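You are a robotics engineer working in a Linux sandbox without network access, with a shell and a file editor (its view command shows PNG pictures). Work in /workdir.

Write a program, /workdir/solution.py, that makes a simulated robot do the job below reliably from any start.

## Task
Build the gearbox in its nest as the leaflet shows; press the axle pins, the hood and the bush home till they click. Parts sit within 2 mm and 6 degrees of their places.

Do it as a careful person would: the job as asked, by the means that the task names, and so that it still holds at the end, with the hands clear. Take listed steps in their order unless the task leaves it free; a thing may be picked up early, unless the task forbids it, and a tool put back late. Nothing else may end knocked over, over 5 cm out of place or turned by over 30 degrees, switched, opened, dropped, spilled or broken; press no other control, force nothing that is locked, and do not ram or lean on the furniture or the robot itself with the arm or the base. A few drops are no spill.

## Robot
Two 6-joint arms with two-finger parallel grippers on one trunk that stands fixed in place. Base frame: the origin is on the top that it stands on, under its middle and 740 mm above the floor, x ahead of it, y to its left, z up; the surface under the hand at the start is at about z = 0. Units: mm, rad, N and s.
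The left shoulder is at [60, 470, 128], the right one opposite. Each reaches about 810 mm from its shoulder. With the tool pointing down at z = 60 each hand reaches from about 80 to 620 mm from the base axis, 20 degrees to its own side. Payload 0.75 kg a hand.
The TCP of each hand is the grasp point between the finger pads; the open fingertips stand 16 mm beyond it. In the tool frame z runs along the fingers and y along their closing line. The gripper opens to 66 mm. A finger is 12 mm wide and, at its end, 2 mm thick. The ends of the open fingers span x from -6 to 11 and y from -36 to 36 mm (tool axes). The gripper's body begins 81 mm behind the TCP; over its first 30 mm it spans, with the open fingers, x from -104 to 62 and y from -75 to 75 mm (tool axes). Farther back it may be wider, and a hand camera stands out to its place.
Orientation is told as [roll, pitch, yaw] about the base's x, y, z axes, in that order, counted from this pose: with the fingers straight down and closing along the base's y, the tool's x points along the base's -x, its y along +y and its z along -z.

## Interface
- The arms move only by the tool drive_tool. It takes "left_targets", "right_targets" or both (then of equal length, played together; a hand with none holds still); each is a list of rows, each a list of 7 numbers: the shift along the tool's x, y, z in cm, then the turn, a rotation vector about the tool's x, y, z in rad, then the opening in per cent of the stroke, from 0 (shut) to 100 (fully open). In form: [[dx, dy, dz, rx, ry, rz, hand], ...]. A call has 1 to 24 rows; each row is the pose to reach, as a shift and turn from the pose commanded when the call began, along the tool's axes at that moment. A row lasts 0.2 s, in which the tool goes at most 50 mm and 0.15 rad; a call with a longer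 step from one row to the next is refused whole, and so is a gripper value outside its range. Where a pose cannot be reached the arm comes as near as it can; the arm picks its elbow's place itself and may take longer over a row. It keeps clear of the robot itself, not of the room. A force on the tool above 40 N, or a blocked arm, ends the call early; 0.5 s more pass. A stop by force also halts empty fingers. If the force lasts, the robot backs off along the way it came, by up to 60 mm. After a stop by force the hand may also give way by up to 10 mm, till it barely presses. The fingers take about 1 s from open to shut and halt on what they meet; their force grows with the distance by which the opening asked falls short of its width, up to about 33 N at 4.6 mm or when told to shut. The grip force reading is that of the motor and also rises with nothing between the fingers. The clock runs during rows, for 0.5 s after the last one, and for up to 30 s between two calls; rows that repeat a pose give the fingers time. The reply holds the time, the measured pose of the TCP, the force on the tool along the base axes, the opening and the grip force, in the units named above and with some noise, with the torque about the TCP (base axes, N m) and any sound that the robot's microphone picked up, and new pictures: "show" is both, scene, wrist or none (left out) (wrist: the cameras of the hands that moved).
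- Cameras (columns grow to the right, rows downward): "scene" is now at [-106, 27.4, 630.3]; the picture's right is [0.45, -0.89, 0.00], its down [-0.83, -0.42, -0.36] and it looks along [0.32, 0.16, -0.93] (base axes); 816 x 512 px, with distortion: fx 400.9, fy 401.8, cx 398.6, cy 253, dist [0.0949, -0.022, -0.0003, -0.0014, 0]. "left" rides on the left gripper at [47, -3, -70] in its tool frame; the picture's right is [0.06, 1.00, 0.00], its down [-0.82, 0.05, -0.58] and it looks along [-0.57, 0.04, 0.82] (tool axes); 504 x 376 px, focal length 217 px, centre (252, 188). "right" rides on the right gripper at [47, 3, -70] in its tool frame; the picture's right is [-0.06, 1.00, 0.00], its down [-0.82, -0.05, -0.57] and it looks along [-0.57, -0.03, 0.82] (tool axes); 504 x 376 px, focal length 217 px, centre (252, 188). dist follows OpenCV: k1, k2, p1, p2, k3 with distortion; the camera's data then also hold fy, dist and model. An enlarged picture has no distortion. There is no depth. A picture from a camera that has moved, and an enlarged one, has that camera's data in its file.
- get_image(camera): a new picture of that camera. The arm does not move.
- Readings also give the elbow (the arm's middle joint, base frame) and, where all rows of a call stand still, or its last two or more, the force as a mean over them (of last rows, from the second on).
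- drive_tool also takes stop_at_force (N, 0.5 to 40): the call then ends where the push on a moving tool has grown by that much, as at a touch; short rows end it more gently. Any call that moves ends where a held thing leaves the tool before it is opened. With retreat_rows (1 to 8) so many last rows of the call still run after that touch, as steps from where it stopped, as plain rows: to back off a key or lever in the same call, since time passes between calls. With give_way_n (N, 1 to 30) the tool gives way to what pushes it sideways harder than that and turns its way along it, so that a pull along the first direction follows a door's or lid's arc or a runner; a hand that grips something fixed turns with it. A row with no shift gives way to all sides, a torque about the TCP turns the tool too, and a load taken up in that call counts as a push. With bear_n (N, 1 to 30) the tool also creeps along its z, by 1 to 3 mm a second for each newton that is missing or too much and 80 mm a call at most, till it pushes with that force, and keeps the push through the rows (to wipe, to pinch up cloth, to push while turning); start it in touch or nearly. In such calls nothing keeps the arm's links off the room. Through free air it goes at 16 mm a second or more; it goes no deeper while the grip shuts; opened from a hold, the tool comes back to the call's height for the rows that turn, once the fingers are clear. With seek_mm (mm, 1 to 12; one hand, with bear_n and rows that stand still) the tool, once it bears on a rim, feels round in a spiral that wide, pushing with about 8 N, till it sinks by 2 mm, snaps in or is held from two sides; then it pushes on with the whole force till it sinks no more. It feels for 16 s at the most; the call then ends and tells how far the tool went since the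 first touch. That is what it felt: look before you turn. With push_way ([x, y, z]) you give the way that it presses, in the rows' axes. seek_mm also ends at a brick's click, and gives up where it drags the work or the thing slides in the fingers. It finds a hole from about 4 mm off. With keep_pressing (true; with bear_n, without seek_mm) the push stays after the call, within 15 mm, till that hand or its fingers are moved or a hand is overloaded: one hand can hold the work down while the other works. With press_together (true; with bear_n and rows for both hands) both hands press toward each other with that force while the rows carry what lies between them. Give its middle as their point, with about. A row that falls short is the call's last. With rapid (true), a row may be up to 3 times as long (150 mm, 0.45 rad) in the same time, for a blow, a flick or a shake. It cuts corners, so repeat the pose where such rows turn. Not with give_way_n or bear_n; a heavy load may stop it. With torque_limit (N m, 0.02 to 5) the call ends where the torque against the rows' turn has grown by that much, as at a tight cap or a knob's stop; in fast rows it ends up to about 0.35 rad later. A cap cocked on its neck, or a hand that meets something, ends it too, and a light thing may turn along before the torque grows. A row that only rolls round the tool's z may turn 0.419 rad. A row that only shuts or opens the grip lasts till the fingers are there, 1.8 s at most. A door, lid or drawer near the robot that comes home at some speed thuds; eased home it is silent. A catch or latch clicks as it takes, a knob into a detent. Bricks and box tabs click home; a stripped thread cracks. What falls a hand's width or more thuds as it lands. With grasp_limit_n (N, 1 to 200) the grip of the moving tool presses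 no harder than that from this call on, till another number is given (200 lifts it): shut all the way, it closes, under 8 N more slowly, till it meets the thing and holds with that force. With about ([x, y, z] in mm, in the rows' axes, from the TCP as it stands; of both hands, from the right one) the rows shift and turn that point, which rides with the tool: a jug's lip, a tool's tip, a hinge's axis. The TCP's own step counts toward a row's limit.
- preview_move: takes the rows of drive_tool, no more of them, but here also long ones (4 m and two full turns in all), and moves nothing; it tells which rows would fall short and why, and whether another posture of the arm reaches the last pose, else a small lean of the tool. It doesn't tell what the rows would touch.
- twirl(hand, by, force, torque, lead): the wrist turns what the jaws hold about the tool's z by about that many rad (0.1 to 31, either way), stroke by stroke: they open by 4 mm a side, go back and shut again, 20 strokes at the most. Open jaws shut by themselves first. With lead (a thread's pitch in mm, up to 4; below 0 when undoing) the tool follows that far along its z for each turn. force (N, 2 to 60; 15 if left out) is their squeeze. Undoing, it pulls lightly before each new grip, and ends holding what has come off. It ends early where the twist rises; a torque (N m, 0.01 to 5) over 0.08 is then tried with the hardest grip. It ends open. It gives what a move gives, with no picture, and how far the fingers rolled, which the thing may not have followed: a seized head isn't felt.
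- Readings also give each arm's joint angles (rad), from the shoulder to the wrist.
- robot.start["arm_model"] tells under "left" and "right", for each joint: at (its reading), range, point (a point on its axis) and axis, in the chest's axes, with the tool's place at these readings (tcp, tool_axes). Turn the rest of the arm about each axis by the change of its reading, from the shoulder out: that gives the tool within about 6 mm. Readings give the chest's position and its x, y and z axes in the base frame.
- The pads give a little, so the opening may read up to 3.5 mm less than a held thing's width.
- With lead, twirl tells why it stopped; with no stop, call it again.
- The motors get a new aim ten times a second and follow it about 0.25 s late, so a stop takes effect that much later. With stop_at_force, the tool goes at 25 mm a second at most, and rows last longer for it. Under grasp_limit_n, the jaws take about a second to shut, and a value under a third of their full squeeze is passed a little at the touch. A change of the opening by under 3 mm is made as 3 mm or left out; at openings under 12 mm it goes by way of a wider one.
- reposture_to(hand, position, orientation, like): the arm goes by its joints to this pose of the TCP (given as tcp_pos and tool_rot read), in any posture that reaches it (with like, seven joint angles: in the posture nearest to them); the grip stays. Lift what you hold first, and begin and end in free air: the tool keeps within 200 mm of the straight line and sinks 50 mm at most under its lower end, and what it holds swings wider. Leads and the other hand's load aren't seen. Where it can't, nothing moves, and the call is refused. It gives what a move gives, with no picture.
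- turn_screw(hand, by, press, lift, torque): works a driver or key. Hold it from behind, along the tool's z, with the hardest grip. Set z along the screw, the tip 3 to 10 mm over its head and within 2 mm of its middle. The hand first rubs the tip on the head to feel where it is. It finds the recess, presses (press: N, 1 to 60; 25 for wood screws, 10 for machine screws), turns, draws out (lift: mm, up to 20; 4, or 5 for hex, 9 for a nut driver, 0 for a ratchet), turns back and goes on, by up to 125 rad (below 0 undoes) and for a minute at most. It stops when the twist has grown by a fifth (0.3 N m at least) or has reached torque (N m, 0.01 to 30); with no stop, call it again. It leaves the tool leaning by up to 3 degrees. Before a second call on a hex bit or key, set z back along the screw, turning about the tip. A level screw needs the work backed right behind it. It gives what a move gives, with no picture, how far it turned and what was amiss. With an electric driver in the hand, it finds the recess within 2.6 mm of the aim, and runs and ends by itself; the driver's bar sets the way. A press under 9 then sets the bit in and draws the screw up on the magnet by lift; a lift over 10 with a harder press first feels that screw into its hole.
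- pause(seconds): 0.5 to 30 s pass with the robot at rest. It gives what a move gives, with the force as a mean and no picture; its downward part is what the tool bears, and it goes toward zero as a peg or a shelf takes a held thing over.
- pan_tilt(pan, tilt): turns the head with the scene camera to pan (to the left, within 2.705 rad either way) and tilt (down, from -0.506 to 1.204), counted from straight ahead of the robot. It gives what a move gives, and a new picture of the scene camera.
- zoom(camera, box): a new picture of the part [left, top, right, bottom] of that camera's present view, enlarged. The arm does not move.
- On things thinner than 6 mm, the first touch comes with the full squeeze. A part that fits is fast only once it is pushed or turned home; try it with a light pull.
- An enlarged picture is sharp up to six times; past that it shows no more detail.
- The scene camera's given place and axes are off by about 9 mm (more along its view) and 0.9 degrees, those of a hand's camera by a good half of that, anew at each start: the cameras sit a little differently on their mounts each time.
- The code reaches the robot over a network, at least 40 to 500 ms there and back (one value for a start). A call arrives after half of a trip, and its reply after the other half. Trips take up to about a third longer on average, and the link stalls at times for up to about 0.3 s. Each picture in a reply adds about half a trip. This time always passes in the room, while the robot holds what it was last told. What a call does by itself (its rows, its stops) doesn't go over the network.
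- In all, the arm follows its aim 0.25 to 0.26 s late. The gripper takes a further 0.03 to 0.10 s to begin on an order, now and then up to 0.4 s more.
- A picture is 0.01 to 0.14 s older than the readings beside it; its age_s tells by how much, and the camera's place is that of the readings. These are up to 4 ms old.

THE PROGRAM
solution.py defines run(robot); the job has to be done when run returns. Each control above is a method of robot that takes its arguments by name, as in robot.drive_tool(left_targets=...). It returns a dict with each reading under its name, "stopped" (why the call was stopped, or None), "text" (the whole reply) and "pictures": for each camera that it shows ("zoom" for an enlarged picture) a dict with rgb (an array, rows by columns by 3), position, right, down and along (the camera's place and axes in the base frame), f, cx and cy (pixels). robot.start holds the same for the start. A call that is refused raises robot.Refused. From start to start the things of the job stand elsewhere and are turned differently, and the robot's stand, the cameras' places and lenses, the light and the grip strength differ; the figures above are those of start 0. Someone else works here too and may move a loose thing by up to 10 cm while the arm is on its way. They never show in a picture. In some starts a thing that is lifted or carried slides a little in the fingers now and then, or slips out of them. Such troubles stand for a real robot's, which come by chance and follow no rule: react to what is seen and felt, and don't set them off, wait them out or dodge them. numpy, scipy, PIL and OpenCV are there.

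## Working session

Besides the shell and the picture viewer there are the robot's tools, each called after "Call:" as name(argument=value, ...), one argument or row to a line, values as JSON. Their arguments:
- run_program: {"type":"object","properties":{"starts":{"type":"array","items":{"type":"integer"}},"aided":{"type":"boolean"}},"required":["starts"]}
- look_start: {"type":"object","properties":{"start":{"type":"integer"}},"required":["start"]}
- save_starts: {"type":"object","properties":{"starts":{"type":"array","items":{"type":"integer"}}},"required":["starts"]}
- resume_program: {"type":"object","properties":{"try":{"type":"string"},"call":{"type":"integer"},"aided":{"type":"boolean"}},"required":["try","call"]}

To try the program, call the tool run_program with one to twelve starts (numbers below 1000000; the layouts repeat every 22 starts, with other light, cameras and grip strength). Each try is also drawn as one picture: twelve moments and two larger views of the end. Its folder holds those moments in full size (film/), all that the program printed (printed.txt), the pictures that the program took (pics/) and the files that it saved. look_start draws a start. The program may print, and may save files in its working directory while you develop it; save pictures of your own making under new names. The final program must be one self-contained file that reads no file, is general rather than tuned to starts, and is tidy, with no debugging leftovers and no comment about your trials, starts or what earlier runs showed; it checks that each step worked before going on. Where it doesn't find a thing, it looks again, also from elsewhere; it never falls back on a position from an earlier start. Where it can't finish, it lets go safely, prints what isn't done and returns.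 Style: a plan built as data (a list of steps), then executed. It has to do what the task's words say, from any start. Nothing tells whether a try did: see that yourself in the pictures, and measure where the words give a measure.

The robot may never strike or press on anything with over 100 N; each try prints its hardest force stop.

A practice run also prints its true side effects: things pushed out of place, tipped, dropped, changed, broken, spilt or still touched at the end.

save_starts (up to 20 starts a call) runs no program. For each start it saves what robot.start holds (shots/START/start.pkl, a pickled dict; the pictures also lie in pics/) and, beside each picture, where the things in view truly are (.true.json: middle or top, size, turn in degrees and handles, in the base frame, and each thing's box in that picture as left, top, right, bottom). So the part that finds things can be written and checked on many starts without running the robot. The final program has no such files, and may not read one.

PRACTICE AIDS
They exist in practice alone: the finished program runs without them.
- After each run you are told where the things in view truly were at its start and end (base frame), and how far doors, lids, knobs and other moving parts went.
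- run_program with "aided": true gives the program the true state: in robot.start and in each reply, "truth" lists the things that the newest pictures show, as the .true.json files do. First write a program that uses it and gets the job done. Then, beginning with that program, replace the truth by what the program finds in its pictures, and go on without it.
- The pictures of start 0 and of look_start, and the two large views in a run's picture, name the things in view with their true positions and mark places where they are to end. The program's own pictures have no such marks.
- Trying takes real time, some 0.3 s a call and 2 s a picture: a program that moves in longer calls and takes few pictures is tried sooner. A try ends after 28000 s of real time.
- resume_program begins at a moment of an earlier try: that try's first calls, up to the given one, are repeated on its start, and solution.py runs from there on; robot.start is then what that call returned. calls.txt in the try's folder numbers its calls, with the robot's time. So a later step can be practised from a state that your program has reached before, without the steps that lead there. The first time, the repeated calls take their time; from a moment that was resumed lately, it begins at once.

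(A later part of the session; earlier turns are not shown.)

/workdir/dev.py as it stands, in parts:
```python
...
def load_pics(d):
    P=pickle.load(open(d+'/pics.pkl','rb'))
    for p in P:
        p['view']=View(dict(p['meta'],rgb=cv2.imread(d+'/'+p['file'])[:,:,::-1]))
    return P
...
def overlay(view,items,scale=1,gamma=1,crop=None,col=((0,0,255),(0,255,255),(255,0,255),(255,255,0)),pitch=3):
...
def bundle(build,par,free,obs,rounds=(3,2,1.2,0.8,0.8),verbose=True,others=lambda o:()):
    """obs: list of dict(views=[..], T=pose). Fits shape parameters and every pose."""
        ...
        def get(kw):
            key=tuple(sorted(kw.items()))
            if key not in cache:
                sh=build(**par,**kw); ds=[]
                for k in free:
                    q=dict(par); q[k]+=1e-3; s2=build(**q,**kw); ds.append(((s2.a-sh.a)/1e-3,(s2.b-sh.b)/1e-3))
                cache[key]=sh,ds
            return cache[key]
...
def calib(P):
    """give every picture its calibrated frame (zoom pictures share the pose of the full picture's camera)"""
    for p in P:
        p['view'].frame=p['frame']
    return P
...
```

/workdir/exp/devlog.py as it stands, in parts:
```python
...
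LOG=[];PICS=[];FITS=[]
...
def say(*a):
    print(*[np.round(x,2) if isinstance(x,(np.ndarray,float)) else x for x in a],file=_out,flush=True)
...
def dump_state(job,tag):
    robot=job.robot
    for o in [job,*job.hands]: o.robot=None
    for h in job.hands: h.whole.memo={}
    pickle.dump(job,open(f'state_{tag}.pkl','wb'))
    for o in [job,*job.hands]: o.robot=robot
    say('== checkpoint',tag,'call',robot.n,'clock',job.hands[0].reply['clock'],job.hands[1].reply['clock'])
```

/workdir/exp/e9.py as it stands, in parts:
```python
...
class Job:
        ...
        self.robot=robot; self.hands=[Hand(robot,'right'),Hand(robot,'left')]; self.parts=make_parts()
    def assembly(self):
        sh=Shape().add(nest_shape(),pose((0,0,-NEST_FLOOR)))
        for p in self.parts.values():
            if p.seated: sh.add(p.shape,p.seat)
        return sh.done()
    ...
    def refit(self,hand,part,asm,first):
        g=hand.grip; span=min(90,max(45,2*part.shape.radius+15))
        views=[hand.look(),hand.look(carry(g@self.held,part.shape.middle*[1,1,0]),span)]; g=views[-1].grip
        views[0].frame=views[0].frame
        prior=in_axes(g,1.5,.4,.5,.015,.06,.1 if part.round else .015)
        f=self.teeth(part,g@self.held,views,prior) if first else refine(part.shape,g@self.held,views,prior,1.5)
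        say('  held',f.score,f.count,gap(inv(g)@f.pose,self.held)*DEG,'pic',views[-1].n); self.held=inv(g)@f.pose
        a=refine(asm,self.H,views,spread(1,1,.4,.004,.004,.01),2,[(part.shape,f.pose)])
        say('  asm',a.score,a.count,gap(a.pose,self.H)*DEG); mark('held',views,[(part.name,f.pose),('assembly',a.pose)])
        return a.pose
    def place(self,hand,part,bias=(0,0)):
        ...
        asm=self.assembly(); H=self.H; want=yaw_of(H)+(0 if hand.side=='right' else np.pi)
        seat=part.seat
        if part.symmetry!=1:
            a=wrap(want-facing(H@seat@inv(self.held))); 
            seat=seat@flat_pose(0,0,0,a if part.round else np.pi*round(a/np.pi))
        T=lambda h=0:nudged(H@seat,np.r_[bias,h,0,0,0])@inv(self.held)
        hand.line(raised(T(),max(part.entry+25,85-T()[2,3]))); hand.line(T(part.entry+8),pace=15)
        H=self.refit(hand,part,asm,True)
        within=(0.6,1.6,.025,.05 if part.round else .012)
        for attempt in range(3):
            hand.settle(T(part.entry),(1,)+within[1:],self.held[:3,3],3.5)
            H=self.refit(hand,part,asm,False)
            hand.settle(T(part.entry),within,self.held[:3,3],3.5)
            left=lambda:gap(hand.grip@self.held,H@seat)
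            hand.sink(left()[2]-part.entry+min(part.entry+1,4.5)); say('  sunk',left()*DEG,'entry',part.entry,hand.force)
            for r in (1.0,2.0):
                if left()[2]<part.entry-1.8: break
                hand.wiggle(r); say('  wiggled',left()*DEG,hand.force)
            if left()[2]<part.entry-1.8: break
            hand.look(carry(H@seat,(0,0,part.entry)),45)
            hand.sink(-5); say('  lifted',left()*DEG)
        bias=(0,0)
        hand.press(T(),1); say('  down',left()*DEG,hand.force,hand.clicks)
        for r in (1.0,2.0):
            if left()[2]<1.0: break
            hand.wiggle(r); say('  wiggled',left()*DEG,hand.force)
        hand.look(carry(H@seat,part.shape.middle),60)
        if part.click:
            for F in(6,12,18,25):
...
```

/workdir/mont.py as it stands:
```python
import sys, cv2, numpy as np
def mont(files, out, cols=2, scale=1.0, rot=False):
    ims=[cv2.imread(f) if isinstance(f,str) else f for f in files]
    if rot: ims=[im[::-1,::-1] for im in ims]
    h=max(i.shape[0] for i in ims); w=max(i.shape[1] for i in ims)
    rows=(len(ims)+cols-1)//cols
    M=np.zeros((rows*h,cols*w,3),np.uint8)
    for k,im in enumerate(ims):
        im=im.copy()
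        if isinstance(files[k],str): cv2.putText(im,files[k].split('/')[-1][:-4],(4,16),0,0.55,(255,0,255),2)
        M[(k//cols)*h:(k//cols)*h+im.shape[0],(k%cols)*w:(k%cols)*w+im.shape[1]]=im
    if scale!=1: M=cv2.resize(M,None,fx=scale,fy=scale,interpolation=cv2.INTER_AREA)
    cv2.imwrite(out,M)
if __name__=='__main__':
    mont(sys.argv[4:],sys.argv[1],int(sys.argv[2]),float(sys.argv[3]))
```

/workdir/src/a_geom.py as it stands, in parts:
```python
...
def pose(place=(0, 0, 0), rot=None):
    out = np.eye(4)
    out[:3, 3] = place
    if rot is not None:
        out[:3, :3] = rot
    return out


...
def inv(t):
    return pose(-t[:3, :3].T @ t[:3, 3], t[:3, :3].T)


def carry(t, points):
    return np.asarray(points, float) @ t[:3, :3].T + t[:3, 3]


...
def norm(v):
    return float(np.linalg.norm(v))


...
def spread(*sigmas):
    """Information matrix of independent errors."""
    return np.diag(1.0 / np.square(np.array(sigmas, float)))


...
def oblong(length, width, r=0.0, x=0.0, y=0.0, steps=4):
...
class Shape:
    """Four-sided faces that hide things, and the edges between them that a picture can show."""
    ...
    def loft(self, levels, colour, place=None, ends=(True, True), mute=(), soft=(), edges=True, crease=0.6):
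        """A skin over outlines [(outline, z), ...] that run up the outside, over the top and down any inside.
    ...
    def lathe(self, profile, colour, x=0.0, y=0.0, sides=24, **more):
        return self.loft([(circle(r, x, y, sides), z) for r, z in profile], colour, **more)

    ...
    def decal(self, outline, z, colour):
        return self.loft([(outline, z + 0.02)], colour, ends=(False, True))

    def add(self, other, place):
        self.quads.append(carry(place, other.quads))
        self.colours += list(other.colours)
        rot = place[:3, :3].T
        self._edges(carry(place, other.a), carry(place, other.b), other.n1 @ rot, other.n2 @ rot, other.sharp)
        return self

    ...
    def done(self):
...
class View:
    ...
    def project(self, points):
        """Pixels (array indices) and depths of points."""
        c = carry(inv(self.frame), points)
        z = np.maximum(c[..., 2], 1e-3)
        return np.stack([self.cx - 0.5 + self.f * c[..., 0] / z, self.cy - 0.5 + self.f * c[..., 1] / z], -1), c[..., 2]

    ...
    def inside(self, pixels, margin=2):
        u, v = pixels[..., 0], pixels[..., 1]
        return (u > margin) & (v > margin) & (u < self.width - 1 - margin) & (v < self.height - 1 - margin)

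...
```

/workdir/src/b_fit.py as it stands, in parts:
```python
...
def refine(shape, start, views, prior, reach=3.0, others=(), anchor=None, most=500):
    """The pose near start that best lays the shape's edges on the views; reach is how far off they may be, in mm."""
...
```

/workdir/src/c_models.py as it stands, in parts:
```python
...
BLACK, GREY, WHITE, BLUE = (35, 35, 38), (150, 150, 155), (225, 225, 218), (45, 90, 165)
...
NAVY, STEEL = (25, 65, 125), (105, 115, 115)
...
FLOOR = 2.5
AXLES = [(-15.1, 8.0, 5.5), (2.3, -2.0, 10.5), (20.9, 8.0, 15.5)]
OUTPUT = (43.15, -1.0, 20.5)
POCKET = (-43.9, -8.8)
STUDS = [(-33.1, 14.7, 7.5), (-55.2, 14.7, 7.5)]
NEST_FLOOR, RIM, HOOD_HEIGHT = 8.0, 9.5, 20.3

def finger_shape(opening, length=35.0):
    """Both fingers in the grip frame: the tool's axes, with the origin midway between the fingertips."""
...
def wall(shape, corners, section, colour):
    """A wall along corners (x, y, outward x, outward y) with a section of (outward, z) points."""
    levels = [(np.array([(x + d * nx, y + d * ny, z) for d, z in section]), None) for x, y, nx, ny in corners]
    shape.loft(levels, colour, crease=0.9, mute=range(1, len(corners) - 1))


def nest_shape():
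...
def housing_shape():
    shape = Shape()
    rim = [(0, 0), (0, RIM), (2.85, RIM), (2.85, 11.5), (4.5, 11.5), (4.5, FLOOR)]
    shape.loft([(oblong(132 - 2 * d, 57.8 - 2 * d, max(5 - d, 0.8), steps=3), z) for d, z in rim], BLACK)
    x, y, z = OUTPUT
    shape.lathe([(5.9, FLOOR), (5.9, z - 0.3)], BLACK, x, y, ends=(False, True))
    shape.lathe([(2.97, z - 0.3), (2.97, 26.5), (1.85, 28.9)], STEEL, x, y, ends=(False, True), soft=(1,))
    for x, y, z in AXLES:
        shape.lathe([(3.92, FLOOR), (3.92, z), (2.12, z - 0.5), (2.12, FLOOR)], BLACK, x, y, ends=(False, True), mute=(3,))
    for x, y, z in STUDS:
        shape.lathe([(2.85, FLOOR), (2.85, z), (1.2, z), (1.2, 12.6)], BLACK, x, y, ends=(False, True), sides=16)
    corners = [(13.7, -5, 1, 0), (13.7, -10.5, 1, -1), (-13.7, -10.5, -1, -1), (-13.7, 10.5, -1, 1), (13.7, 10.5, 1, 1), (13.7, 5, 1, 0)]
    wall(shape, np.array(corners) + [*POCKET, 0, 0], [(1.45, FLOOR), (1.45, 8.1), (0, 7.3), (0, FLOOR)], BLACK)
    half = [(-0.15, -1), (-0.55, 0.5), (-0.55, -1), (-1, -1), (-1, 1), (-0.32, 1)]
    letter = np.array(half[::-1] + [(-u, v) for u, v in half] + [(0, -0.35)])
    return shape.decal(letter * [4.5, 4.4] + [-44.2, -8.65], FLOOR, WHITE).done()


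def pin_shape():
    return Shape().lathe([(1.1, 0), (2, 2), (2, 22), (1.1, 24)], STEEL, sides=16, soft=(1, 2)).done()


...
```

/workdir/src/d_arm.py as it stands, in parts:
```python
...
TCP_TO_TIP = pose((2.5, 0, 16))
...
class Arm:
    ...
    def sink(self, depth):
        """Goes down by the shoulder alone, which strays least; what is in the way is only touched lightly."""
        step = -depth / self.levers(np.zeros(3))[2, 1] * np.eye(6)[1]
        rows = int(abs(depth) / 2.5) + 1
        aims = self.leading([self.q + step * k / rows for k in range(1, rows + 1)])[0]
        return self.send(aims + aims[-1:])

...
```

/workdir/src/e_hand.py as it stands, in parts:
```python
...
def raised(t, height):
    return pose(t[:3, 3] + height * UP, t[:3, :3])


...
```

Call:
resume_program(
  try="014_start3",
  call=70,
  aided=true,
)

```text
start 3: the program crashed; ended at 190 s after 66 calls; force stops 0; side effects: none; picture: runs/018_start3/film.png
truly, at the start (base frame, mm): gear housing middle [64.0, -153.0, 20.0], turned -16.0 degrees; white gear middle [179.0, 237.0, 18.0], turned 89.0 degrees; yellow gear middle [180.0, 297.0, 18.0], turned 89.0 degrees; red gear middle [179.0, 177.0, 18.0], turned 89.0 degrees; output gear middle [235.0, 41.0, 10.0], turned -130.0 degrees; worm motor middle [265.0, -186.0, 8.0], turned -15.0 degrees; motor driver board middle [179.0, -360.0, 7.0], turned 15.0 degrees; gearbox hood middle [-48.0, 186.0, 10.0], turned 37.0 degrees; output bush middle [306.0, -284.0, 6.0], turned -47.0 degrees; gear parts board middle [134.0, 237.0, 9.0], turned 89.0 degrees; housing parts board middle [100.0, -220.0, 6.0], turned 85.0 degrees
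truly, at the end (base frame, mm): gear housing middle [130.0, 20.0, 23.0], turned 90.0 degrees; white gear middle [180.0, 236.0, 18.0], turned 90.0 degrees; yellow gear middle [180.0, 296.0, 18.0], turned 90.0 degrees; red gear middle [180.0, 176.0, 18.0], turned 90.0 degrees; output gear middle [235.0, 41.0, 10.0], turned -130.0 degrees; worm motor middle [265.0, -186.0, 8.0], turned -15.0 degrees; motor driver board middle [179.0, -360.0, 7.0], turned 15.0 degrees; axle pin middle [122.0, 5.0, 23.0], turned 93.0 degrees; gearbox hood middle [-48.0, 186.0, 10.0], turned 37.0 degrees; output bush middle [306.0, -284.0, 6.0], turned -47.0 degrees; housing parts board middle [100.0, -220.0, 6.0], turned 85.0 degrees; gear parts board middle [135.0, 236.0, 9.0], turned 90.0 degrees; gearbox leaflet middle [-173.0, -152.0, 133.0], turned 88.0 degrees
Traceback (most recent call last):
  File "solution.py", line 1039, in run
    job.place(hand,P[name]); dump_state(job,name.replace(' ',''))
                             ~~~~~~~~~~^^^^^^^^^^^^^^^^^^^^^^^^^^
  File "solution.py", line 911, in dump_state
    pickle.dump(job,open(f'state_{tag}.pkl','wb'))
    ~~~~~~~~~~~^^^^^^^^^^^^^^^^^^^^^^^^^^^^^^^^^^^
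_pickle.PicklingError: Can't pickle <class '<run_path>.Job'>: import of module '<run_path>' failed
```

```bash
cd /workdir; grep -v settle runs/018_start3/out.txt | cut -c1-170; tail -5 runs/018_start3/printed.txt
```

```text
PICK pin 1 left 0
  spot rack 0.91 360 [-0.93  2.88  0.82  0.43  0.03  0.69] pic 3
  shut 2.8 32.5 [-0.35  0.95  0.19 -0.12 -0.24 -0.07]
  up 2.8
PLACE pin 1 left 12
  held 0.7 82 [ 0.2  -0.03  0.08  0.43  0.39 -1.8 ] pic 5
  asm 0.5 1000 [-0.09 -0.71 -0.49  0.25 -0.2  -0.12]
  held 0.72 77 [ 0.1  -0.02  0.02  0.18  0.19  3.35] pic 7
  asm 0.51 1000 [-0.24 -0.58 -0.67  0.2  -0.17 -0.1 ]
  sunk [-0.72  0.66  2.31  1.71  0.39 -0.44] entry 3.0 [-0.1  6.2  6.1]
  wiggled [-0.55  0.42  2.27  1.99  0.39 -0.39] [-3.4 10.5  4.5]
  wiggled [-0.02 -1.    2.25  1.71  0.5  -0.3 ] [-1.1  4.7  4.1]
  lifted [-0.17 -0.57  3.02  1.71  0.61 -0.3 ]
  held 0.64 89 [ 1.85  0.05 -0.05 -0.03  5.52  0.98] pic 10
  asm 0.5 1000 [ 0.12 -0.29 -0.43  0.    0.18 -0.13]
  sunk [-0.04 -1.08  4.8   0.76 -0.06  0.23] entry 3.0 [-0.9  6.2  7.6]
  wiggled [-0.02 -1.71  4.56  0.54 -0.07  0.14] [-1.9  7.   8. ]
  wiggled [ 0.21 -1.71  4.42  0.61  0.06  0.02] [-1.7  8.9  8.8]
  lifted [ 0.61 -3.87  7.78  0.    0.07 -0.12]
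  held 0.7 90 [ 0.21 -0.   -0.1   0.22  1.    1.25] pic 13
  asm 0.5 1000 [-0.25 -0.41  0.05 -0.03 -0.24  0.01]
  sunk [ 0.28 -0.46  3.63  2.21  0.36  0.23] entry 3.0 [-2.5 11.3  5.3]
  wiggled [0.05 0.25 1.54 2.63 0.52 0.06] [-1.8 10.6  1.6]
  wiggled [ 0.1  -0.72  1.21  2.51  0.51  0.05] [-1.5  6.   5. ]
  lifted [ 0.26 -1.6   4.86  2.24  0.47 -0.04]
  down [-0.4   0.37  1.71 -0.41 -0.07 -0.08] [  3.1 -11.7   1. ] 0
  wiggled [-0.07  1.05  1.73 -0.29 -0.06 -0.07] [ 1.3 -7.5 -1. ]
  wiggled [-0.45  1.25  2.03 -0.28 -0.05 -0.18] [ 0.  -0.1 -2.3]
   ! 60 drive_tool None snap []
  press 6 [-0.54  1.59  0.02 -0.26 -0.02 -0.39] [-0.7 -1.4 13. ] 1
  spot pin 1 0.74 87 [0.44 1.04 0.96 0.52 0.44 0.79] pic 17
                             ~~~~~~~~~~^^^^^^^^^^^^^^^^^^^^^^^^^^
  File "solution.py", line 911, in dump_state
    pickle.dump(job,open(f'state_{tag}.pkl','wb'))
    ~~~~~~~~~~~^^^^^^^^^^^^^^^^^^^^^^^^^^^^^^^^^^^
_pickle.PicklingError: Can't pickle <class '<run_path>.Job'>: import of module '<run_path>' failed
```

```bash
cd /workdir && cut -c1-120 runs/018_start3/out.txt | head -60; cat > /tmp/a.py <<'E'
from dev import *
P=calib(load_pics('runs/018_start3'))
def g(i):
    im=(255*(P[i]['view'].rgb[:,:,::-1]/255.)**0.55).astype(np.uint8)[60:330,120:390]; im=cv2.resize(im,None,fx=1.4,fy=1.4); cv2.putText(im,str(i),(5,20),0,.7,(255,0,255),2); return im
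mont([g(i) for i in (5,7,8,10,11,13,14,15)],'v/a.png',4)
E
./r /tmp/a.py
```

```text
PICK pin 1 left 0
  spot rack 0.91 360 [-0.93  2.88  0.82  0.43  0.03  0.69] pic 3
      settle [ 0.92  0.06 -0.7   0.    0.13 -0.01]
      settle [-0.55 -0.01  1.46 -0.38 -0.02 -0.19]
      settle [-0.08  0.32 -3.17  0.47 -0.08 -0.19]
      settle [-0.36  0.73  0.43 -0.23 -0.13 -0.08]
  shut 2.8 32.5 [-0.35  0.95  0.19 -0.12 -0.24 -0.07]
  up 2.8
PLACE pin 1 left 12
  held 0.7 82 [ 0.2  -0.03  0.08  0.43  0.39 -1.8 ] pic 5
  asm 0.5 1000 [-0.09 -0.71 -0.49  0.25 -0.2  -0.12]
      settle [-0.86 -0.2  -2.29 -0.28 -0.87 -1.91]
      settle [ 0.51  0.15 -0.1  -0.74 -0.02 -0.32]
  held 0.72 77 [ 0.1  -0.02  0.02  0.18  0.19  3.35] pic 7
  asm 0.51 1000 [-0.24 -0.58 -0.67  0.2  -0.17 -0.1 ]
      settle [-0.48  0.31 -0.1  -0.95 -0.15  3.1 ]
      settle [ 0.61  0.51 -0.71 -0.87 -0.17  0.12]
      settle [ 0.12  0.68 -0.81 -0.87 -0.17  0.11]
      settle [ 0.18  0.82 -0.91 -0.79 -0.12  0.46]
      settle [ 0.38 -0.22 -0.63 -1.08 -0.24  0.44]
  sunk [-0.72  0.66  2.31  1.71  0.39 -0.44] entry 3.0 [-0.1  6.2  6.1]
  wiggled [-0.55  0.42  2.27  1.99  0.39 -0.39] [-3.4 10.5  4.5]
  wiggled [-0.02 -1.    2.25  1.71  0.5  -0.3 ] [-1.1  4.7  4.1]
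  lifted [-0.17 -0.57  3.02  1.71  0.61 -0.3 ]
      settle [ 0.17  0.56  3.48 -1.71 -0.61  0.3 ]
      settle [ 0.22  0.42  3.3  -0.58 -0.38  0.02]
      settle [ 1.24  0.23  2.12 -0.45 -0.37  0.02]
      settle [ 0.13 -0.35 -0.14 -0.17 -0.07  0.02]
  held 0.64 89 [ 1.85  0.05 -0.05 -0.03  5.52  0.98] pic 10
  asm 0.5 1000 [ 0.12 -0.29 -0.43  0.    0.18 -0.13]
      settle [-0.19 -2.2   0.4  -6.04  0.16  0.94]
      settle [ 0.85 -2.47 -0.75 -1.08  0.77 -0.32]
      settle [ 0.16 -1.02 -0.72 -0.65  0.14 -0.19]
      settle [ 0.17 -0.07 -1.06 -0.43  0.09 -0.16]
  sunk [-0.04 -1.08  4.8   0.76 -0.06  0.23] entry 3.0 [-0.9  6.2  7.6]
  wiggled [-0.02 -1.71  4.56  0.54 -0.07  0.14] [-1.9  7.   8. ]
  wiggled [ 0.21 -1.71  4.42  0.61  0.06  0.02] [-1.7  8.9  8.8]
  lifted [ 0.61 -3.87  7.78  0.    0.07 -0.12]
      settle [-0.45  2.76 -1.28 -0.   -0.07  0.12]
      settle [ 0.1   0.25 -0.67 -0.68 -0.22  0.07]
  held 0.7 90 [ 0.21 -0.   -0.1   0.22  1.    1.25] pic 13
  asm 0.5 1000 [-0.25 -0.41  0.05 -0.03 -0.24  0.01]
      settle [-0.76  0.66 -0.27 -1.56 -0.76  1.52]
      settle [-0.02  0.53 -0.57 -1.52 -0.85  0.81]
      settle [ 0.17  1.8  -0.68 -1.15 -0.94  0.64]
      settle [ 0.33  0.53 -0.73 -1.56 -1.07  0.2 ]
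      settle [-0.76  0.49 -0.83 -1.65 -0.26  0.3 ]
      settle [-0.5   0.13 -0.93 -1.71 -0.36 -0.21]
      settle [-0.51  0.06 -1.23 -1.71 -0.36 -0.22]
  sunk [ 0.28 -0.46  3.63  2.21  0.36  0.23] entry 3.0 [-2.5 11.3  5.3]
  wiggled [0.05 0.25 1.54 2.63 0.52 0.06] [-1.8 10.6  1.6]
  wiggled [ 0.1  -0.72  1.21  2.51  0.51  0.05] [-1.5  6.   5. ]
  lifted [ 0.26 -1.6   4.86  2.24  0.47 -0.04]
  down [-0.4   0.37  1.71 -0.41 -0.07 -0.08] [  3.1 -11.7   1. ] 0
  wiggled [-0.07  1.05  1.73 -0.29 -0.06 -0.07] [ 1.3 -7.5 -1. ]
  wiggled [-0.45  1.25  2.03 -0.28 -0.05 -0.18] [ 0.  -0.1 -2.3]
   ! 60 drive_tool None snap []
  press 6 [-0.54  1.59  0.02 -0.26 -0.02 -0.39] [-0.7 -1.4 13. ] 1
  spot pin 1 0.74 87 [0.44 1.04 0.96 0.52 0.44 0.79] pic 17
```

View /workdir/v/a.png

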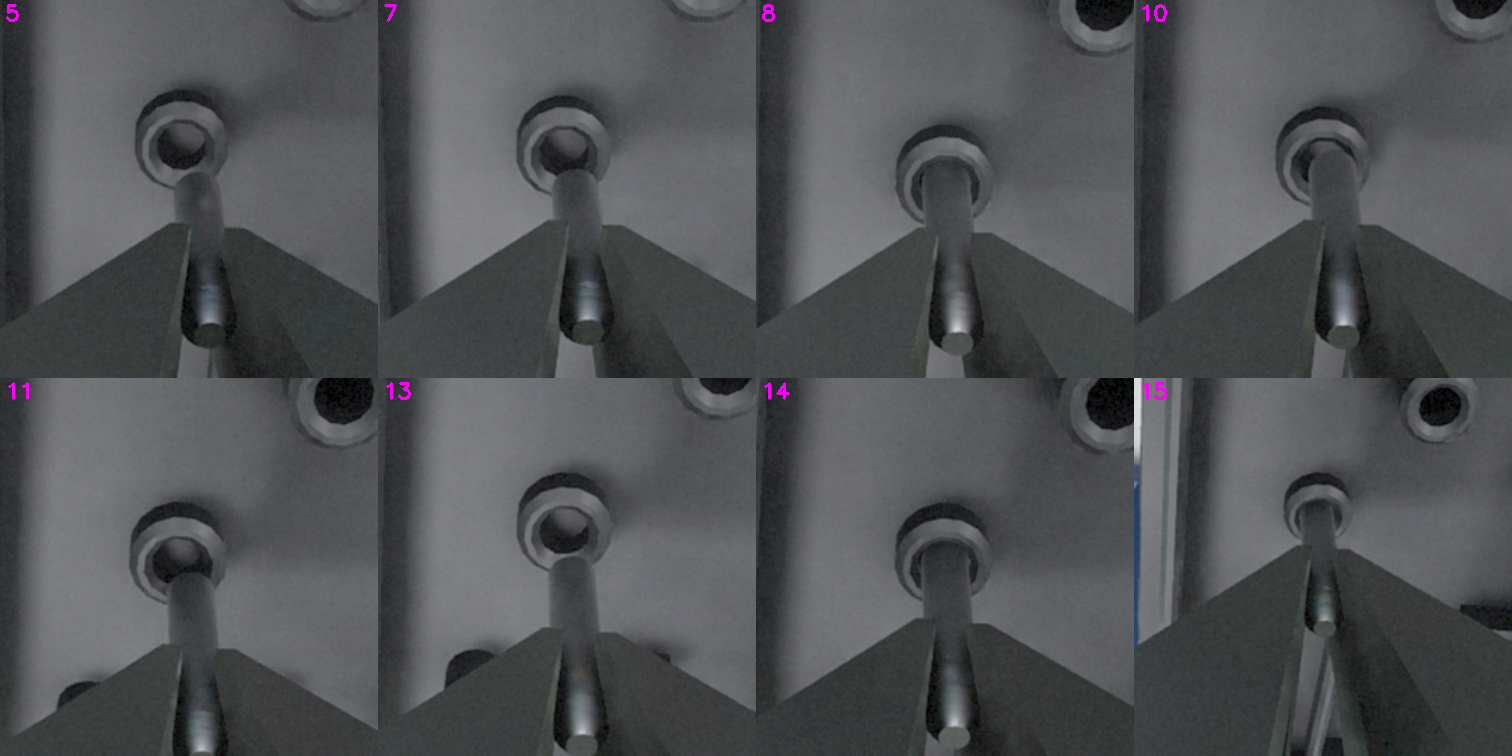

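```bash
cd /workdir && cat > /tmp/a.py <<'E'
from dev import *
P=calib(load_pics('runs/018_start3')); F=pickle.load(open('runs/018_start3/fits.pkl','rb'))
H=housing_shape(); ims=[]
for f in F[1:3]:
    v=P[f['views'][1][0]]['view']; it=dict(f['items'])
    for k in (0,1):
        u=v.project(carry(it['assembly'],AXLES[k]))[0]; u=np.clip(u,[60,60],[440,310]).astype(int)
        c=(u[0]-60,u[1]-60,u[0]+60,u[1]+60)
        ims.append(overlay(v,[],3,0.5,c)); ims.append(overlay(v,[(H,it['assembly']),(pin_shape(),it['pin 1'])],3,0.5,c,pitch=8))
mont(ims,'v/a.png',4)
E
./r /tmp/a.py; cat exp/housing.py | head -50
```

```text
from dev import *
PAR=dict(L=132,W=58,r=5,h1=10,h2=13,s1=2.5,s2=4.2,f=2.5,px=43,py=-1,pr=5.6,ph=20,sr=3,sh=26.5,tr=1.8,th=29,
  x1=-15.3,y1=8.2,z1=5.3,x2=2.2,y2=-2,z2=11,x3=20.7,y3=8,z3=16,br=3.7,hr=2.1,
  ax=-33.4,bx=-55.6,ay=14.7,ar=2.7,az=7,qr=1.2,qz=12.5,
  mx0=-58.3,mx1=-29.2,my0=-20.7,my1=2.4,mz=8.3,mt=1.0,g=5,lx=-43.7,ly=-8.9,lw=4.5,lh=4.4)
def Mshape(x,y,w,h):
    return np.array([(-1,-1),(-.55,-1),(-.55,.5),(-.15,-1),(.15,-1),(.55,.5),(.55,-1),(1,-1),(1,1),(.32,1),(0,-.35),(-.32,1),(-1,1)])*[w,h]+[x,y]
def housing(**k):
    globals().update({'_'+a:b for a,b in k.items()})
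    s=Shape()
    o=lambda d:oblong(_L-2*d,_W-2*d,max(_r-d,0.8),steps=3)
    s.loft([(o(0),0),(o(0),_h1),(o(_s1),_h1),(o(_s1),_h2),(o(_s2),_h2),(o(_s2),_f)],BLACK)
    s.lathe([(_pr,_f),(_pr,_ph)],BLACK,_px,_py,ends=(False,True))
    s.lathe([(_sr,_ph),(_sr,_sh),(_tr,_th)],STEEL,_px,_py,ends=(False,True),mute=(1,))
    for x,y,z in((_x1,_y1,_z1),(_x2,_y2,_z2),(_x3,_y3,_z3)):
        s.lathe([(_br,_f),(_br,z),(_hr,z-0.5),(_hr,_f)],BLACK,x,y,ends=(False,True),mute=(3,))
    for x in(_ax,_bx):
        s.lathe([(_ar,_f),(_ar,_az),(_qr,_az),(_qr,_qz)],BLACK,x,_ay,ends=(False,True),sides=16)
    cy=(_my0+_my1)/2
    def ring(d,z): return np.array([(_mx1+d,cy+_g,z),(_mx1+d,_my1+d,z),(_mx0-d,_my1+d,z),(_mx0-d,_my0-d,z),(_mx1+d,_my0-d,z),(_mx1+d,cy-_g,z)])
    sec=np.array([ring(_mt,_f),ring(_mt,_mz),ring(-_mt,_mz-0.8),ring(-_mt,_f)])
    s.loft([(sec[:,i],None) for i in range(6)][::-1],BLACK,crease=0.95,mute=(1,2,3,4))
    s.decal(Mshape(_lx,_ly,_lw,_lh),_f,WHITE)
    return s.done()
if __name__=='__main__':
    P=calib(load_pics('runs/010_start3'))
    T0=flat_pose(64,-153,5,np.radians(-16))
    _,Ts=pickle.load(open('exp/housing.pkl','rb'))
    obs=[]
    sh=housing(**PAR)
    for k in range(6):
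        vs=[p['view'] for p in P[4*k+1:4*k+4]]
        p=P[4*k]; G=p['frame']@inv(inv(TCP_TO_TIP)@np.array(__import__('cal3').CAL['right']['cam']))
        for v in vs: v.covers=[(finger_shape(66,70),G)]
        ft=refine(sh,Ts[k]@pose((-2.5,0,0)),vs,spread(5,5,5,.03,.03,.03),1.5)
        print(k,round(ft.score,2),gap(ft.pose,T0)*[1,1,1,57,57,57])
        obs.append(dict(views=vs,T=ft.pose))
    par=dict(PAR)
    par=bundle(housing,par,[k for k in PAR if k not in('L','W','s1','s2','h1','h2','mt','lw','hr','br','sh')],obs,rounds=(3,3,2,2))
    free=[k for k in PAR if k not in('L','W','sh')]
    par=bundle(housing,par,free,obs,rounds=(1,1,1,1,.8,.8,.8,.8))
    for o in obs: print(round(o['score'],2),gap(o['T'],T0)*[1,1,1,57,57,57])
    sh=housing(**par)
    mont([overlay(P[i]['view'],[(sh,obs[i//4]['T'])],2,0.5,pitch=5) for i in (17,7,15,21)],'v/a.png',2,1)
    pickle.dump((par,[o['T'] for o in obs]),open('exp/housing2.pkl','wb'))
```

View /workdir/v/a.png

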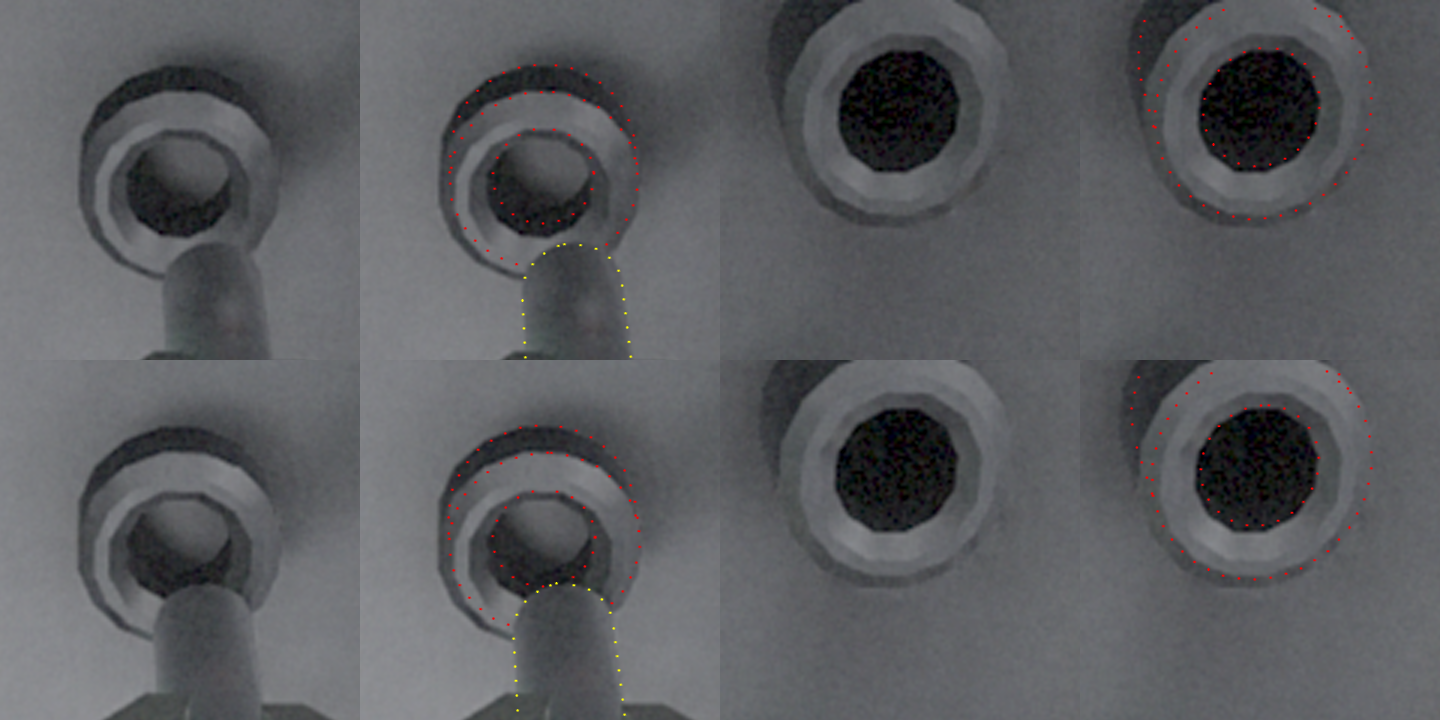

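```bash
cd /workdir && cat > exp/housing3.py <<'E'
from dev import *
PAR=dict(L=132,W=57.8,r=5,h1=9.5,h2=11.5,s1=2.85,s2=4.5,f=2.5,px=43.15,py=-1,pr=5.9,ph=20.5,pc=0.5,sr=2.97,sh=26.5,tr=1.85,th=28.9,
  x1=-15.1,y1=8,z1=6,x2=2.3,y2=-2,z2=11,x3=20.9,y3=8,z3=16,br=4.15,c1=0.8,r1=3.3,r2=2.9,c2=1.0,hr=2.15,
  ax=-33.1,bx=-55.2,ay=14.7,ar=2.85,az=7.5,qr=1.2,qz=12.6,
  mx=-43.9,my=-8.8,ml=13.7,mw=10.5,mz=8.1,mz2=7.3,mt=1.45,g=5,lx=-44.2,ly=-8.65,lw=4.5,lh=4.4,nz=8)
class K:
    def __init__(s,d): s.__dict__.update(d)
def housing(nest=False,**k):
    p=K(k); s=Shape()
    rim=[(0,0),(0,p.h1),(p.s1,p.h1),(p.s1,p.h2),(p.s2,p.h2),(p.s2,p.f)]
    s.loft([(oblong(p.L-2*d,p.W-2*d,max(p.r-d,0.8),steps=3),z) for d,z in rim],BLACK)
    s.lathe([(p.pr,p.f),(p.pr,p.ph)],BLACK,p.px,p.py,ends=(False,True))
    s.lathe([(p.sr,p.ph),(p.sr,p.sh),(p.tr,p.th)],STEEL,p.px,p.py,ends=(False,True),soft=(1,))
    for x,y,z in((p.x1,p.y1,p.z1),(p.x2,p.y2,p.z2),(p.x3,p.y3,p.z3)):
        s.lathe([(p.br,p.f),(p.br,z-p.c1),(p.r2,z),(p.hr,z-p.c2),(p.hr,p.f)],BLACK,x,y,ends=(False,True),mute=(4,))
    for x in(p.ax,p.bx):
        s.lathe([(p.ar,p.f),(p.ar,p.az),(p.qr,p.az),(p.qr,p.qz)],BLACK,x,p.ay,ends=(False,True),sides=16)
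    corners=[(p.ml,-p.g,1,0),(p.ml,-p.mw,1,-1),(-p.ml,-p.mw,-1,-1),(-p.ml,p.mw,-1,1),(p.ml,p.mw,1,1),(p.ml,p.g,1,0)]
    wall(s,np.array(corners)+[p.mx,p.my,0,0],[(p.mt,p.f),(p.mt,p.mz),(0,p.mz2),(0,p.f)],BLACK)
    half=[(-0.15,-1),(-0.55,0.5),(-0.55,-1),(-1,-1),(-1,1),(-0.32,1)]
    letter=np.array(half[::-1]+[(-u,v) for u,v in half]+[(0,-0.35)])
    s.decal(letter*[p.lw,p.lh]+[p.lx,p.ly],p.f,WHITE)
    return s.done()
if __name__=='__main__':
    obs=[]
    P=calib(load_pics('runs/010_start3')); _,Ts=pickle.load(open('exp/housing2.pkl','rb'))
    for k in range(6):
        vs=[p['view'] for p in P[4*k+1:4*k+4]]
        p=P[4*k]; G=p['frame']@inv(inv(TCP_TO_TIP)@np.array(__import__('cal3').CAL['right']['cam']))
        for v in vs: v.covers=[(finger_shape(66,70),G)]
        obs.append(dict(views=vs,T=Ts[k]))
    for run in('014','015','018'):
        P=calib(load_pics(f'runs/{run}_start3')); F=pickle.load(open(f'runs/{run}_start3/fits.pkl','rb')); LOG=pickle.load(open(f'runs/{run}_start3/log.pkl','rb'))
        for f in F:
            it=dict(f['items']); T=it.get('housing') if run=='014' and f['tag']=='spot' else it.get('assembly') if f['tag']=='held' else None
            if T is None: continue
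            vs=[]
            for n,fr in f['views']:
                v=P[n]['view']; side='right' if run=='014' else 'left'
                op=[l['r'][side+'_opening'] for l in LOG[:P[n]['log']] if side+'_opening' in l['r']][-1]
                v.covers=[(finger_shape(op+1.5,70),P[n]['grip'])]+[(pin_shape(),t) for nme,t in f['items'] if nme.startswith('pin')]; vs.append(v)
            obs.append(dict(views=vs,T=T))
    print(len(obs))
    par=dict(PAR)
    par=bundle(housing,par,['z1','z2','z3','br','r2','c1','c2','hr'],obs,rounds=(2,2,1.5))
    par=bundle(housing,par,[k for k in PAR if k not in('L','W','sh','pc','r1','nz')],obs,rounds=(1.2,1,1,.8,.8,.8))
    print([round(o['score'],2) for o in obs])
    pickle.dump((par,obs),open('exp/housing3.pkl','wb'))
E
time ./r exp/housing3.py
```

```text
23
score 0.77 z1=6.00(0.05) z2=11.08(0.04) z3=15.86(0.05) br=3.93(0.01) r2=2.92(0.01) c1=1.22(0.04) c2=1.04(0.05) hr=2.43(0.01)
score 0.602 r=5.12(0.04) h1=9.26(0.02) h2=11.35(0.02) s1=2.96(0.00) s2=4.76(0.00) f=2.29(0.02) px=42.93(0.01) py=-1.08(0.01) pr=5.82(0.01) ph=20.00(0.03) sr=3.03(0.01) tr=1.81(0.01) th=28.64(0.04) x1=-15.11(0.01) y1=7.99(0.01) z1=6.38(0.03) x2=2.24(0.01) y2=-1.93(0.01) z2=11.07(0.03) x3=20.76(0.01) y3=8.00(0.01) z3=15.79(0.03) br=4.02(0.00) c1=1.42(0.02) r2=2.87(0.00) c2=1.38(0.02) hr=2.32(0.01) ax=-33.05(0.02) bx=-55.05(0.03) ay=14.52(0.01) ar=2.78(0.01) az=7.24(0.04) qr=1.29(0.01) qz=12.26(0.06) mx=-43.83(0.01) my=-8.97(0.01) ml=13.78(0.01) mw=10.60(0.01) mz=7.83(0.03) mz2=7.14(0.03) mt=1.34(0.01) g=4.95(0.01) lx=-44.28(0.02) ly=-8.79(0.03) lw=4.50(0.02) lh=4.41(0.03)
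[np.float64(0.75), np.float64(0.69), np.float64(0.69), np.float64(0.57), np.float64(0.66), np.float64(0.63), np.float64(0.6), np.float64(0.65), np.float64(0.65), np.float64(0.66), np.float64(0.65), np.float64(0.65), np.float64(0.52), np.float64(0.56), np.float64(0.49), np.float64(0.55), np.float64(0.6), np.float64(0.58), np.float64(0.61), np.float64(0.57), np.float64(0.55), np.float64(0.49), np.float64(0.49)]
real	0m9.227s
user	0m16.141s
sys	0m0.503s
```

```bash
cd /workdir && cat > /tmp/a.py <<'E'
from housing3 import *
par,obs=pickle.load(open('exp/housing3.pkl','rb')); sh=housing(**par)
ims=[]
for k in (12,18):
    v=obs[k]['views'][-1]
    ims+= [overlay(v,[],2,0.5,(0,0,400,376)),overlay(v,[(sh,obs[k]['T'])],2,0.5,(0,0,400,376),pitch=8)]
mont(ims,'v/a.png',2)
E
./r /tmp/a.py
```

```text
(no output)
```

View /workdir/v/a.png

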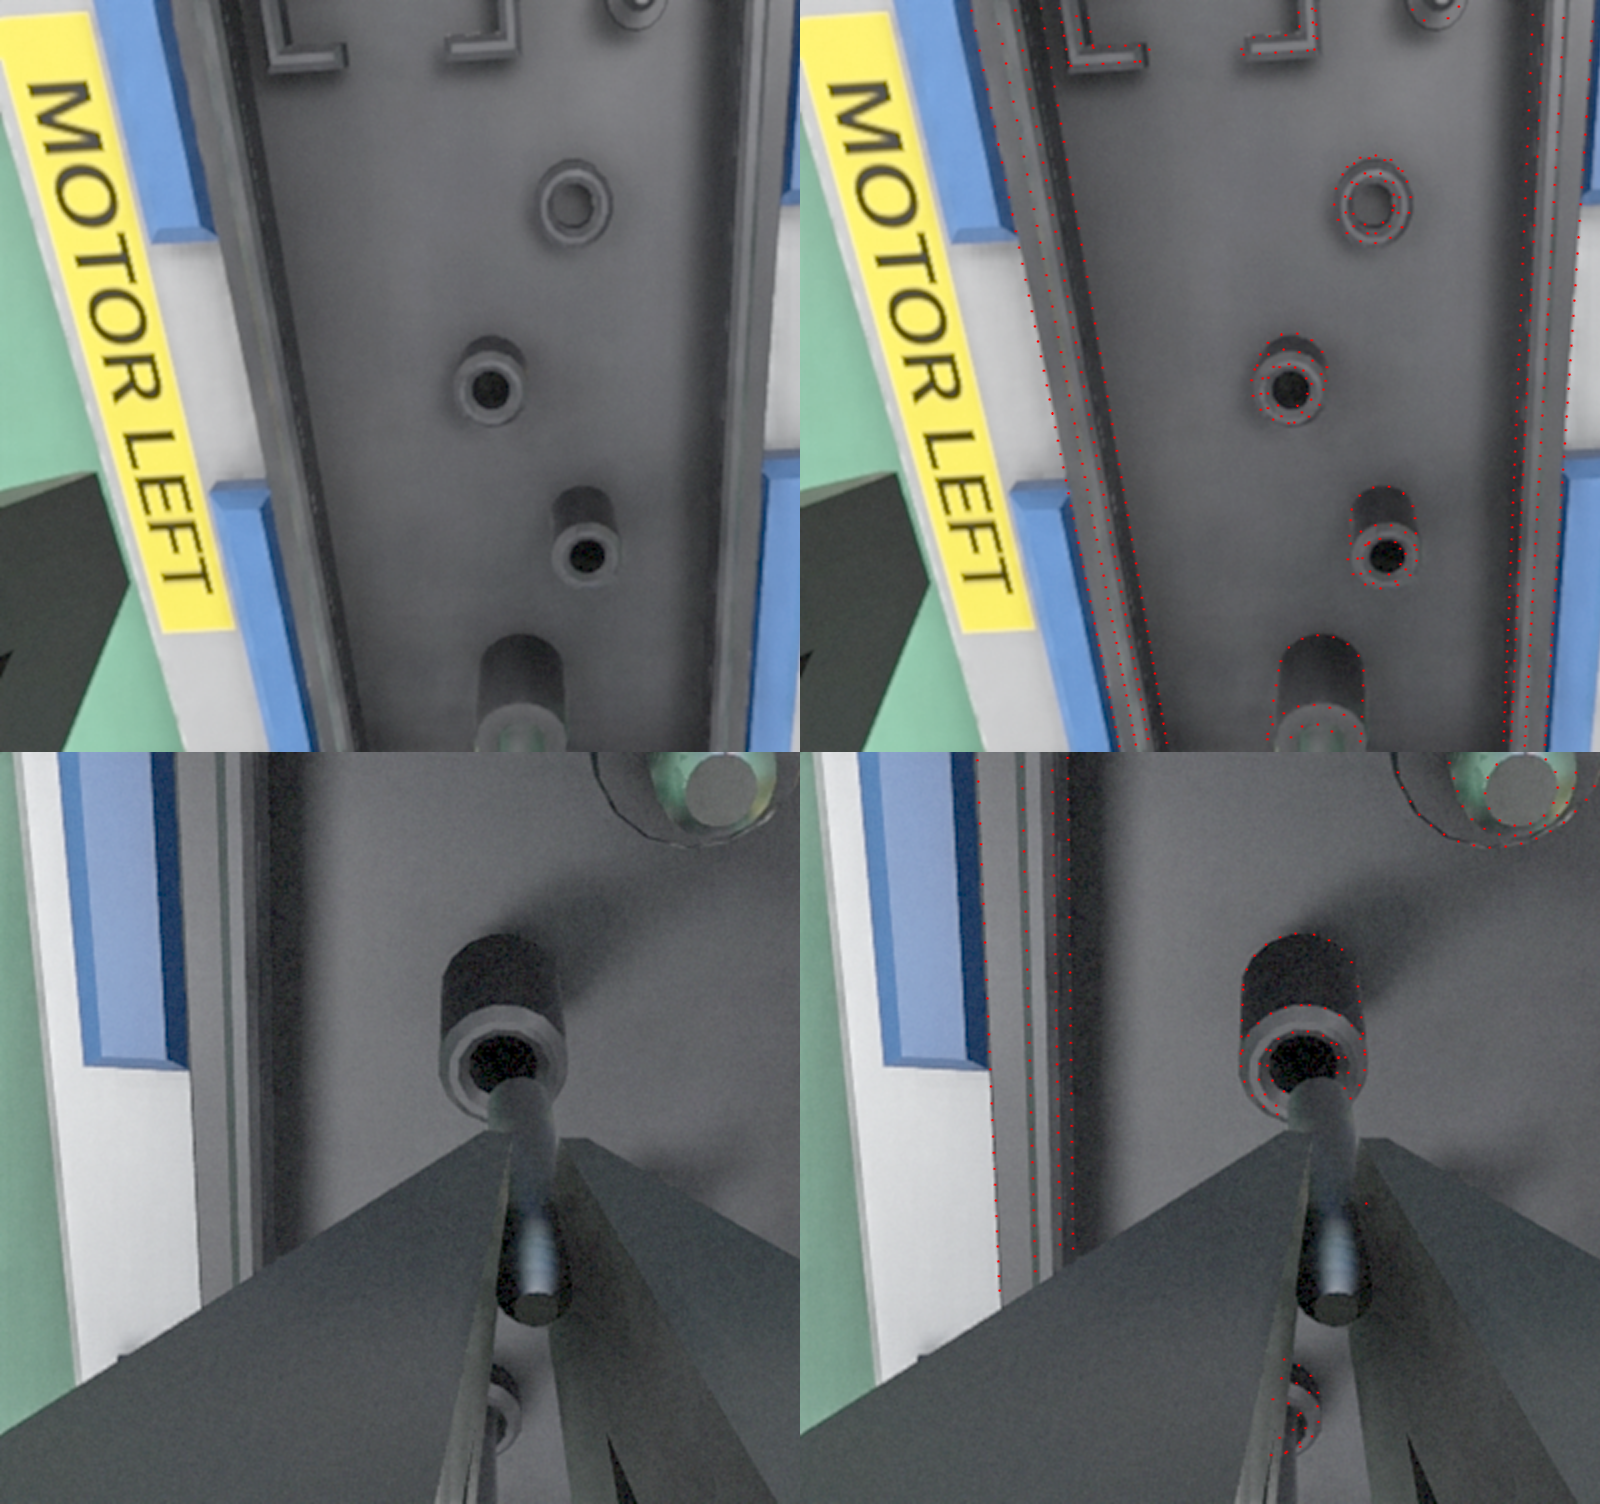

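```bash
cd /workdir && sed -i 's/for d,z in rim\],BLACK)/for d,z in rim],BLACK,mute=(2,3,4))/' exp/housing3.py && sed -i "s/'sh','pc','r1','nz'/'sh','pc','r1','nz','s1','h2','f'/; s/z1=6,/z1=6.5,/; s/z2=11,/z2=11.2,/; s/br=4.15,c1=0.8/br=4.02,c1=1.4/; s/c2=1.0,hr=2.15/c2=1.3,hr=2.25/" exp/housing3.py && ./r exp/housing3.py | cut -c1-900
```

```text
23
score 0.796 z1=6.26(0.05) z2=11.18(0.04) z3=15.86(0.04) br=3.89(0.01) r2=2.94(0.01) c1=1.36(0.04) c2=1.14(0.05) hr=2.45(0.01)
score 0.646 r=5.01(0.04) h1=9.71(0.01) s2=4.53(0.00) px=43.04(0.01) py=-1.05(0.01) pr=5.83(0.01) ph=20.26(0.02) sr=3.05(0.01) tr=1.82(0.01) th=28.86(0.03) x1=-15.15(0.01) y1=8.01(0.01) z1=6.55(0.02) x2=2.22(0.01) y2=-1.91(0.01) z2=11.31(0.02) x3=20.81(0.01) y3=8.05(0.01) z3=15.95(0.02) br=4.03(0.00) c1=1.36(0.02) r2=2.87(0.00) c2=1.33(0.02) hr=2.30(0.00) ax=-33.16(0.02) bx=-55.22(0.03) ay=14.59(0.01) ar=2.78(0.01) az=7.52(0.03) qr=1.29(0.01) qz=12.44(0.05) mx=-43.91(0.01) my=-8.97(0.01) ml=13.75(0.01) mw=10.55(0.01) mz=8.24(0.02) mz2=7.60(0.02) mt=1.36(0.01) g=5.00(0.01) lx=-44.41(0.02) ly=-8.72(0.02) lw=4.51(0.02) lh=4.41(0.02)
[np.float64(0.76), np.float64(0.73), np.float64(0.73), np.float64(0.76), np.float64(0.7), np.float64(0.76), np.float64(0.62), np.float64(0.7), np.float64(0.7), np.float64(0.71), np.float64(0.65), np.float64(0.64), np.float64(0.53), np.float64(0.61), np.float64(0.6), np.float64(0.58), np.float64(0.52), np.float64(0.6), np.float64(0.61), np.float64(0.58), np.float64(0.58), np.float64(0.62), np.float64(0.6)]
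```

```bash
cd /workdir && python3 - <<'E'
p='src/c_models.py'; s=open(p).read()
s=s.replace("AXLES = [(-15.1, 8.0, 5.5), (2.3, -2.0, 10.5), (20.9, 8.0, 15.5)]","AXLES = [(-15.15, 8.0, 6.55), (2.2, -1.95, 11.3), (20.8, 8.05, 15.95)]")
s=s.replace("OUTPUT = (43.15, -1.0, 20.5)","OUTPUT = (43.05, -1.05, 20.5)").replace("POCKET = (-43.9, -8.8)","POCKET = (-43.9, -8.95)")
s=s.replace("STUDS = [(-33.1, 14.7, 7.5), (-55.2, 14.7, 7.5)]","STUDS = [(-33.15, 14.6, 7.5), (-55.2, 14.6, 7.5)]").replace("8.0, 9.5, 20.3","8.0, 9.7, 20.3")
s=s.replace("for d, z in rim], BLACK)","for d, z in rim], BLACK, mute=(2, 3, 4))")
s=s.replace("shape.lathe([(5.9, FLOOR), (5.9, z - 0.3)]","shape.lathe([(5.85, FLOOR), (5.85, z - 0.25)]").replace("[(2.97, z - 0.3), (2.97, 26.5), (1.85, 28.9)]","[(3.03, z - 0.25), (3.03, 26.5), (1.82, 28.9)]")
s=s.replace("shape.lathe([(3.92, FLOOR), (3.92, z), (2.12, z - 0.5), (2.12, FLOOR)], BLACK, x, y, ends=(False, True), mute=(3,))","boss = [(4.03, FLOOR), (4.03, z - 1.35), (2.87, z), (2.3, z - 1.35), (2.3, FLOOR)]\n        shape.lathe(boss, BLACK, x, y, ends=(False, True), mute=(4,))")
s=s.replace("[(2.85, FLOOR), (2.85, z), (1.2, z), (1.2, 12.6)]","[(2.8, FLOOR), (2.8, z), (1.3, z), (1.3, 12.45)]")
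s=s.replace("[(1.45, FLOOR), (1.45, 8.1), (0, 7.3), (0, FLOOR)]","[(1.4, FLOOR), (1.4, 8.25), (0, 7.6), (0, FLOOR)]").replace("[-44.2, -8.65]","[-44.4, -8.7]")
open(p,'w').write(s)
p='exp/devlog.py'; s=open(p).read()
s=s.replace("    robot=job.robot\n","    import sys,types\n    m=sys.modules['<run_path>']=types.ModuleType('<run_path>'); m.__dict__.update(globals())\n    robot=job.robot\n")
open(p,'w').write(s)
p='exp/e9.py'; s=open(p).read()
s=s.replace(".06,.1 if part.round else .015)",".06,.1 if part.symmetry>2 else .015 if part.symmetry else 1e-4)")
s=s.replace("""        say('  asm',a.score""","""        if not part.name in('hood','housing'): a=refine(self.assembly(False),a.pose,views,spread(.4,.4,.15,.002,.002,.006),1,[(part.shape,f.pose),(nest_shape(),raised(a.pose,-8))])
        say('  asm',a.score""")
s=s.replace("""    def assembly(self):
        sh=Shape().add(nest_shape(),pose((0,0,-NEST_FLOOR)))""","""    def assembly(self,nest=True):
        sh=Shape()
        if nest: sh.add(nest_shape(),pose((0,0,-NEST_FLOOR)))""")
s=s.replace("if left()[2]<part.entry-1.8: break","if inside(): break")
s=s.replace("            hand.sink(left()[2]","            inside=lambda:left()[2]<part.entry-(0.4 if norm(left()[:2])<1 else 1.5)\n            hand.sink(left()[2]")
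s=s.replace("hand.sink(-5)","hand.sink(-8)").replace("within=(0.6,1.6,.025,.05 if part.round else .012)","within=(0.65,1.6,.03,.2 if part.round else .012)")
open(p,'w').write(s)
E
./build exp/devlog.py exp/e9.py
```

```text
(no output)
```

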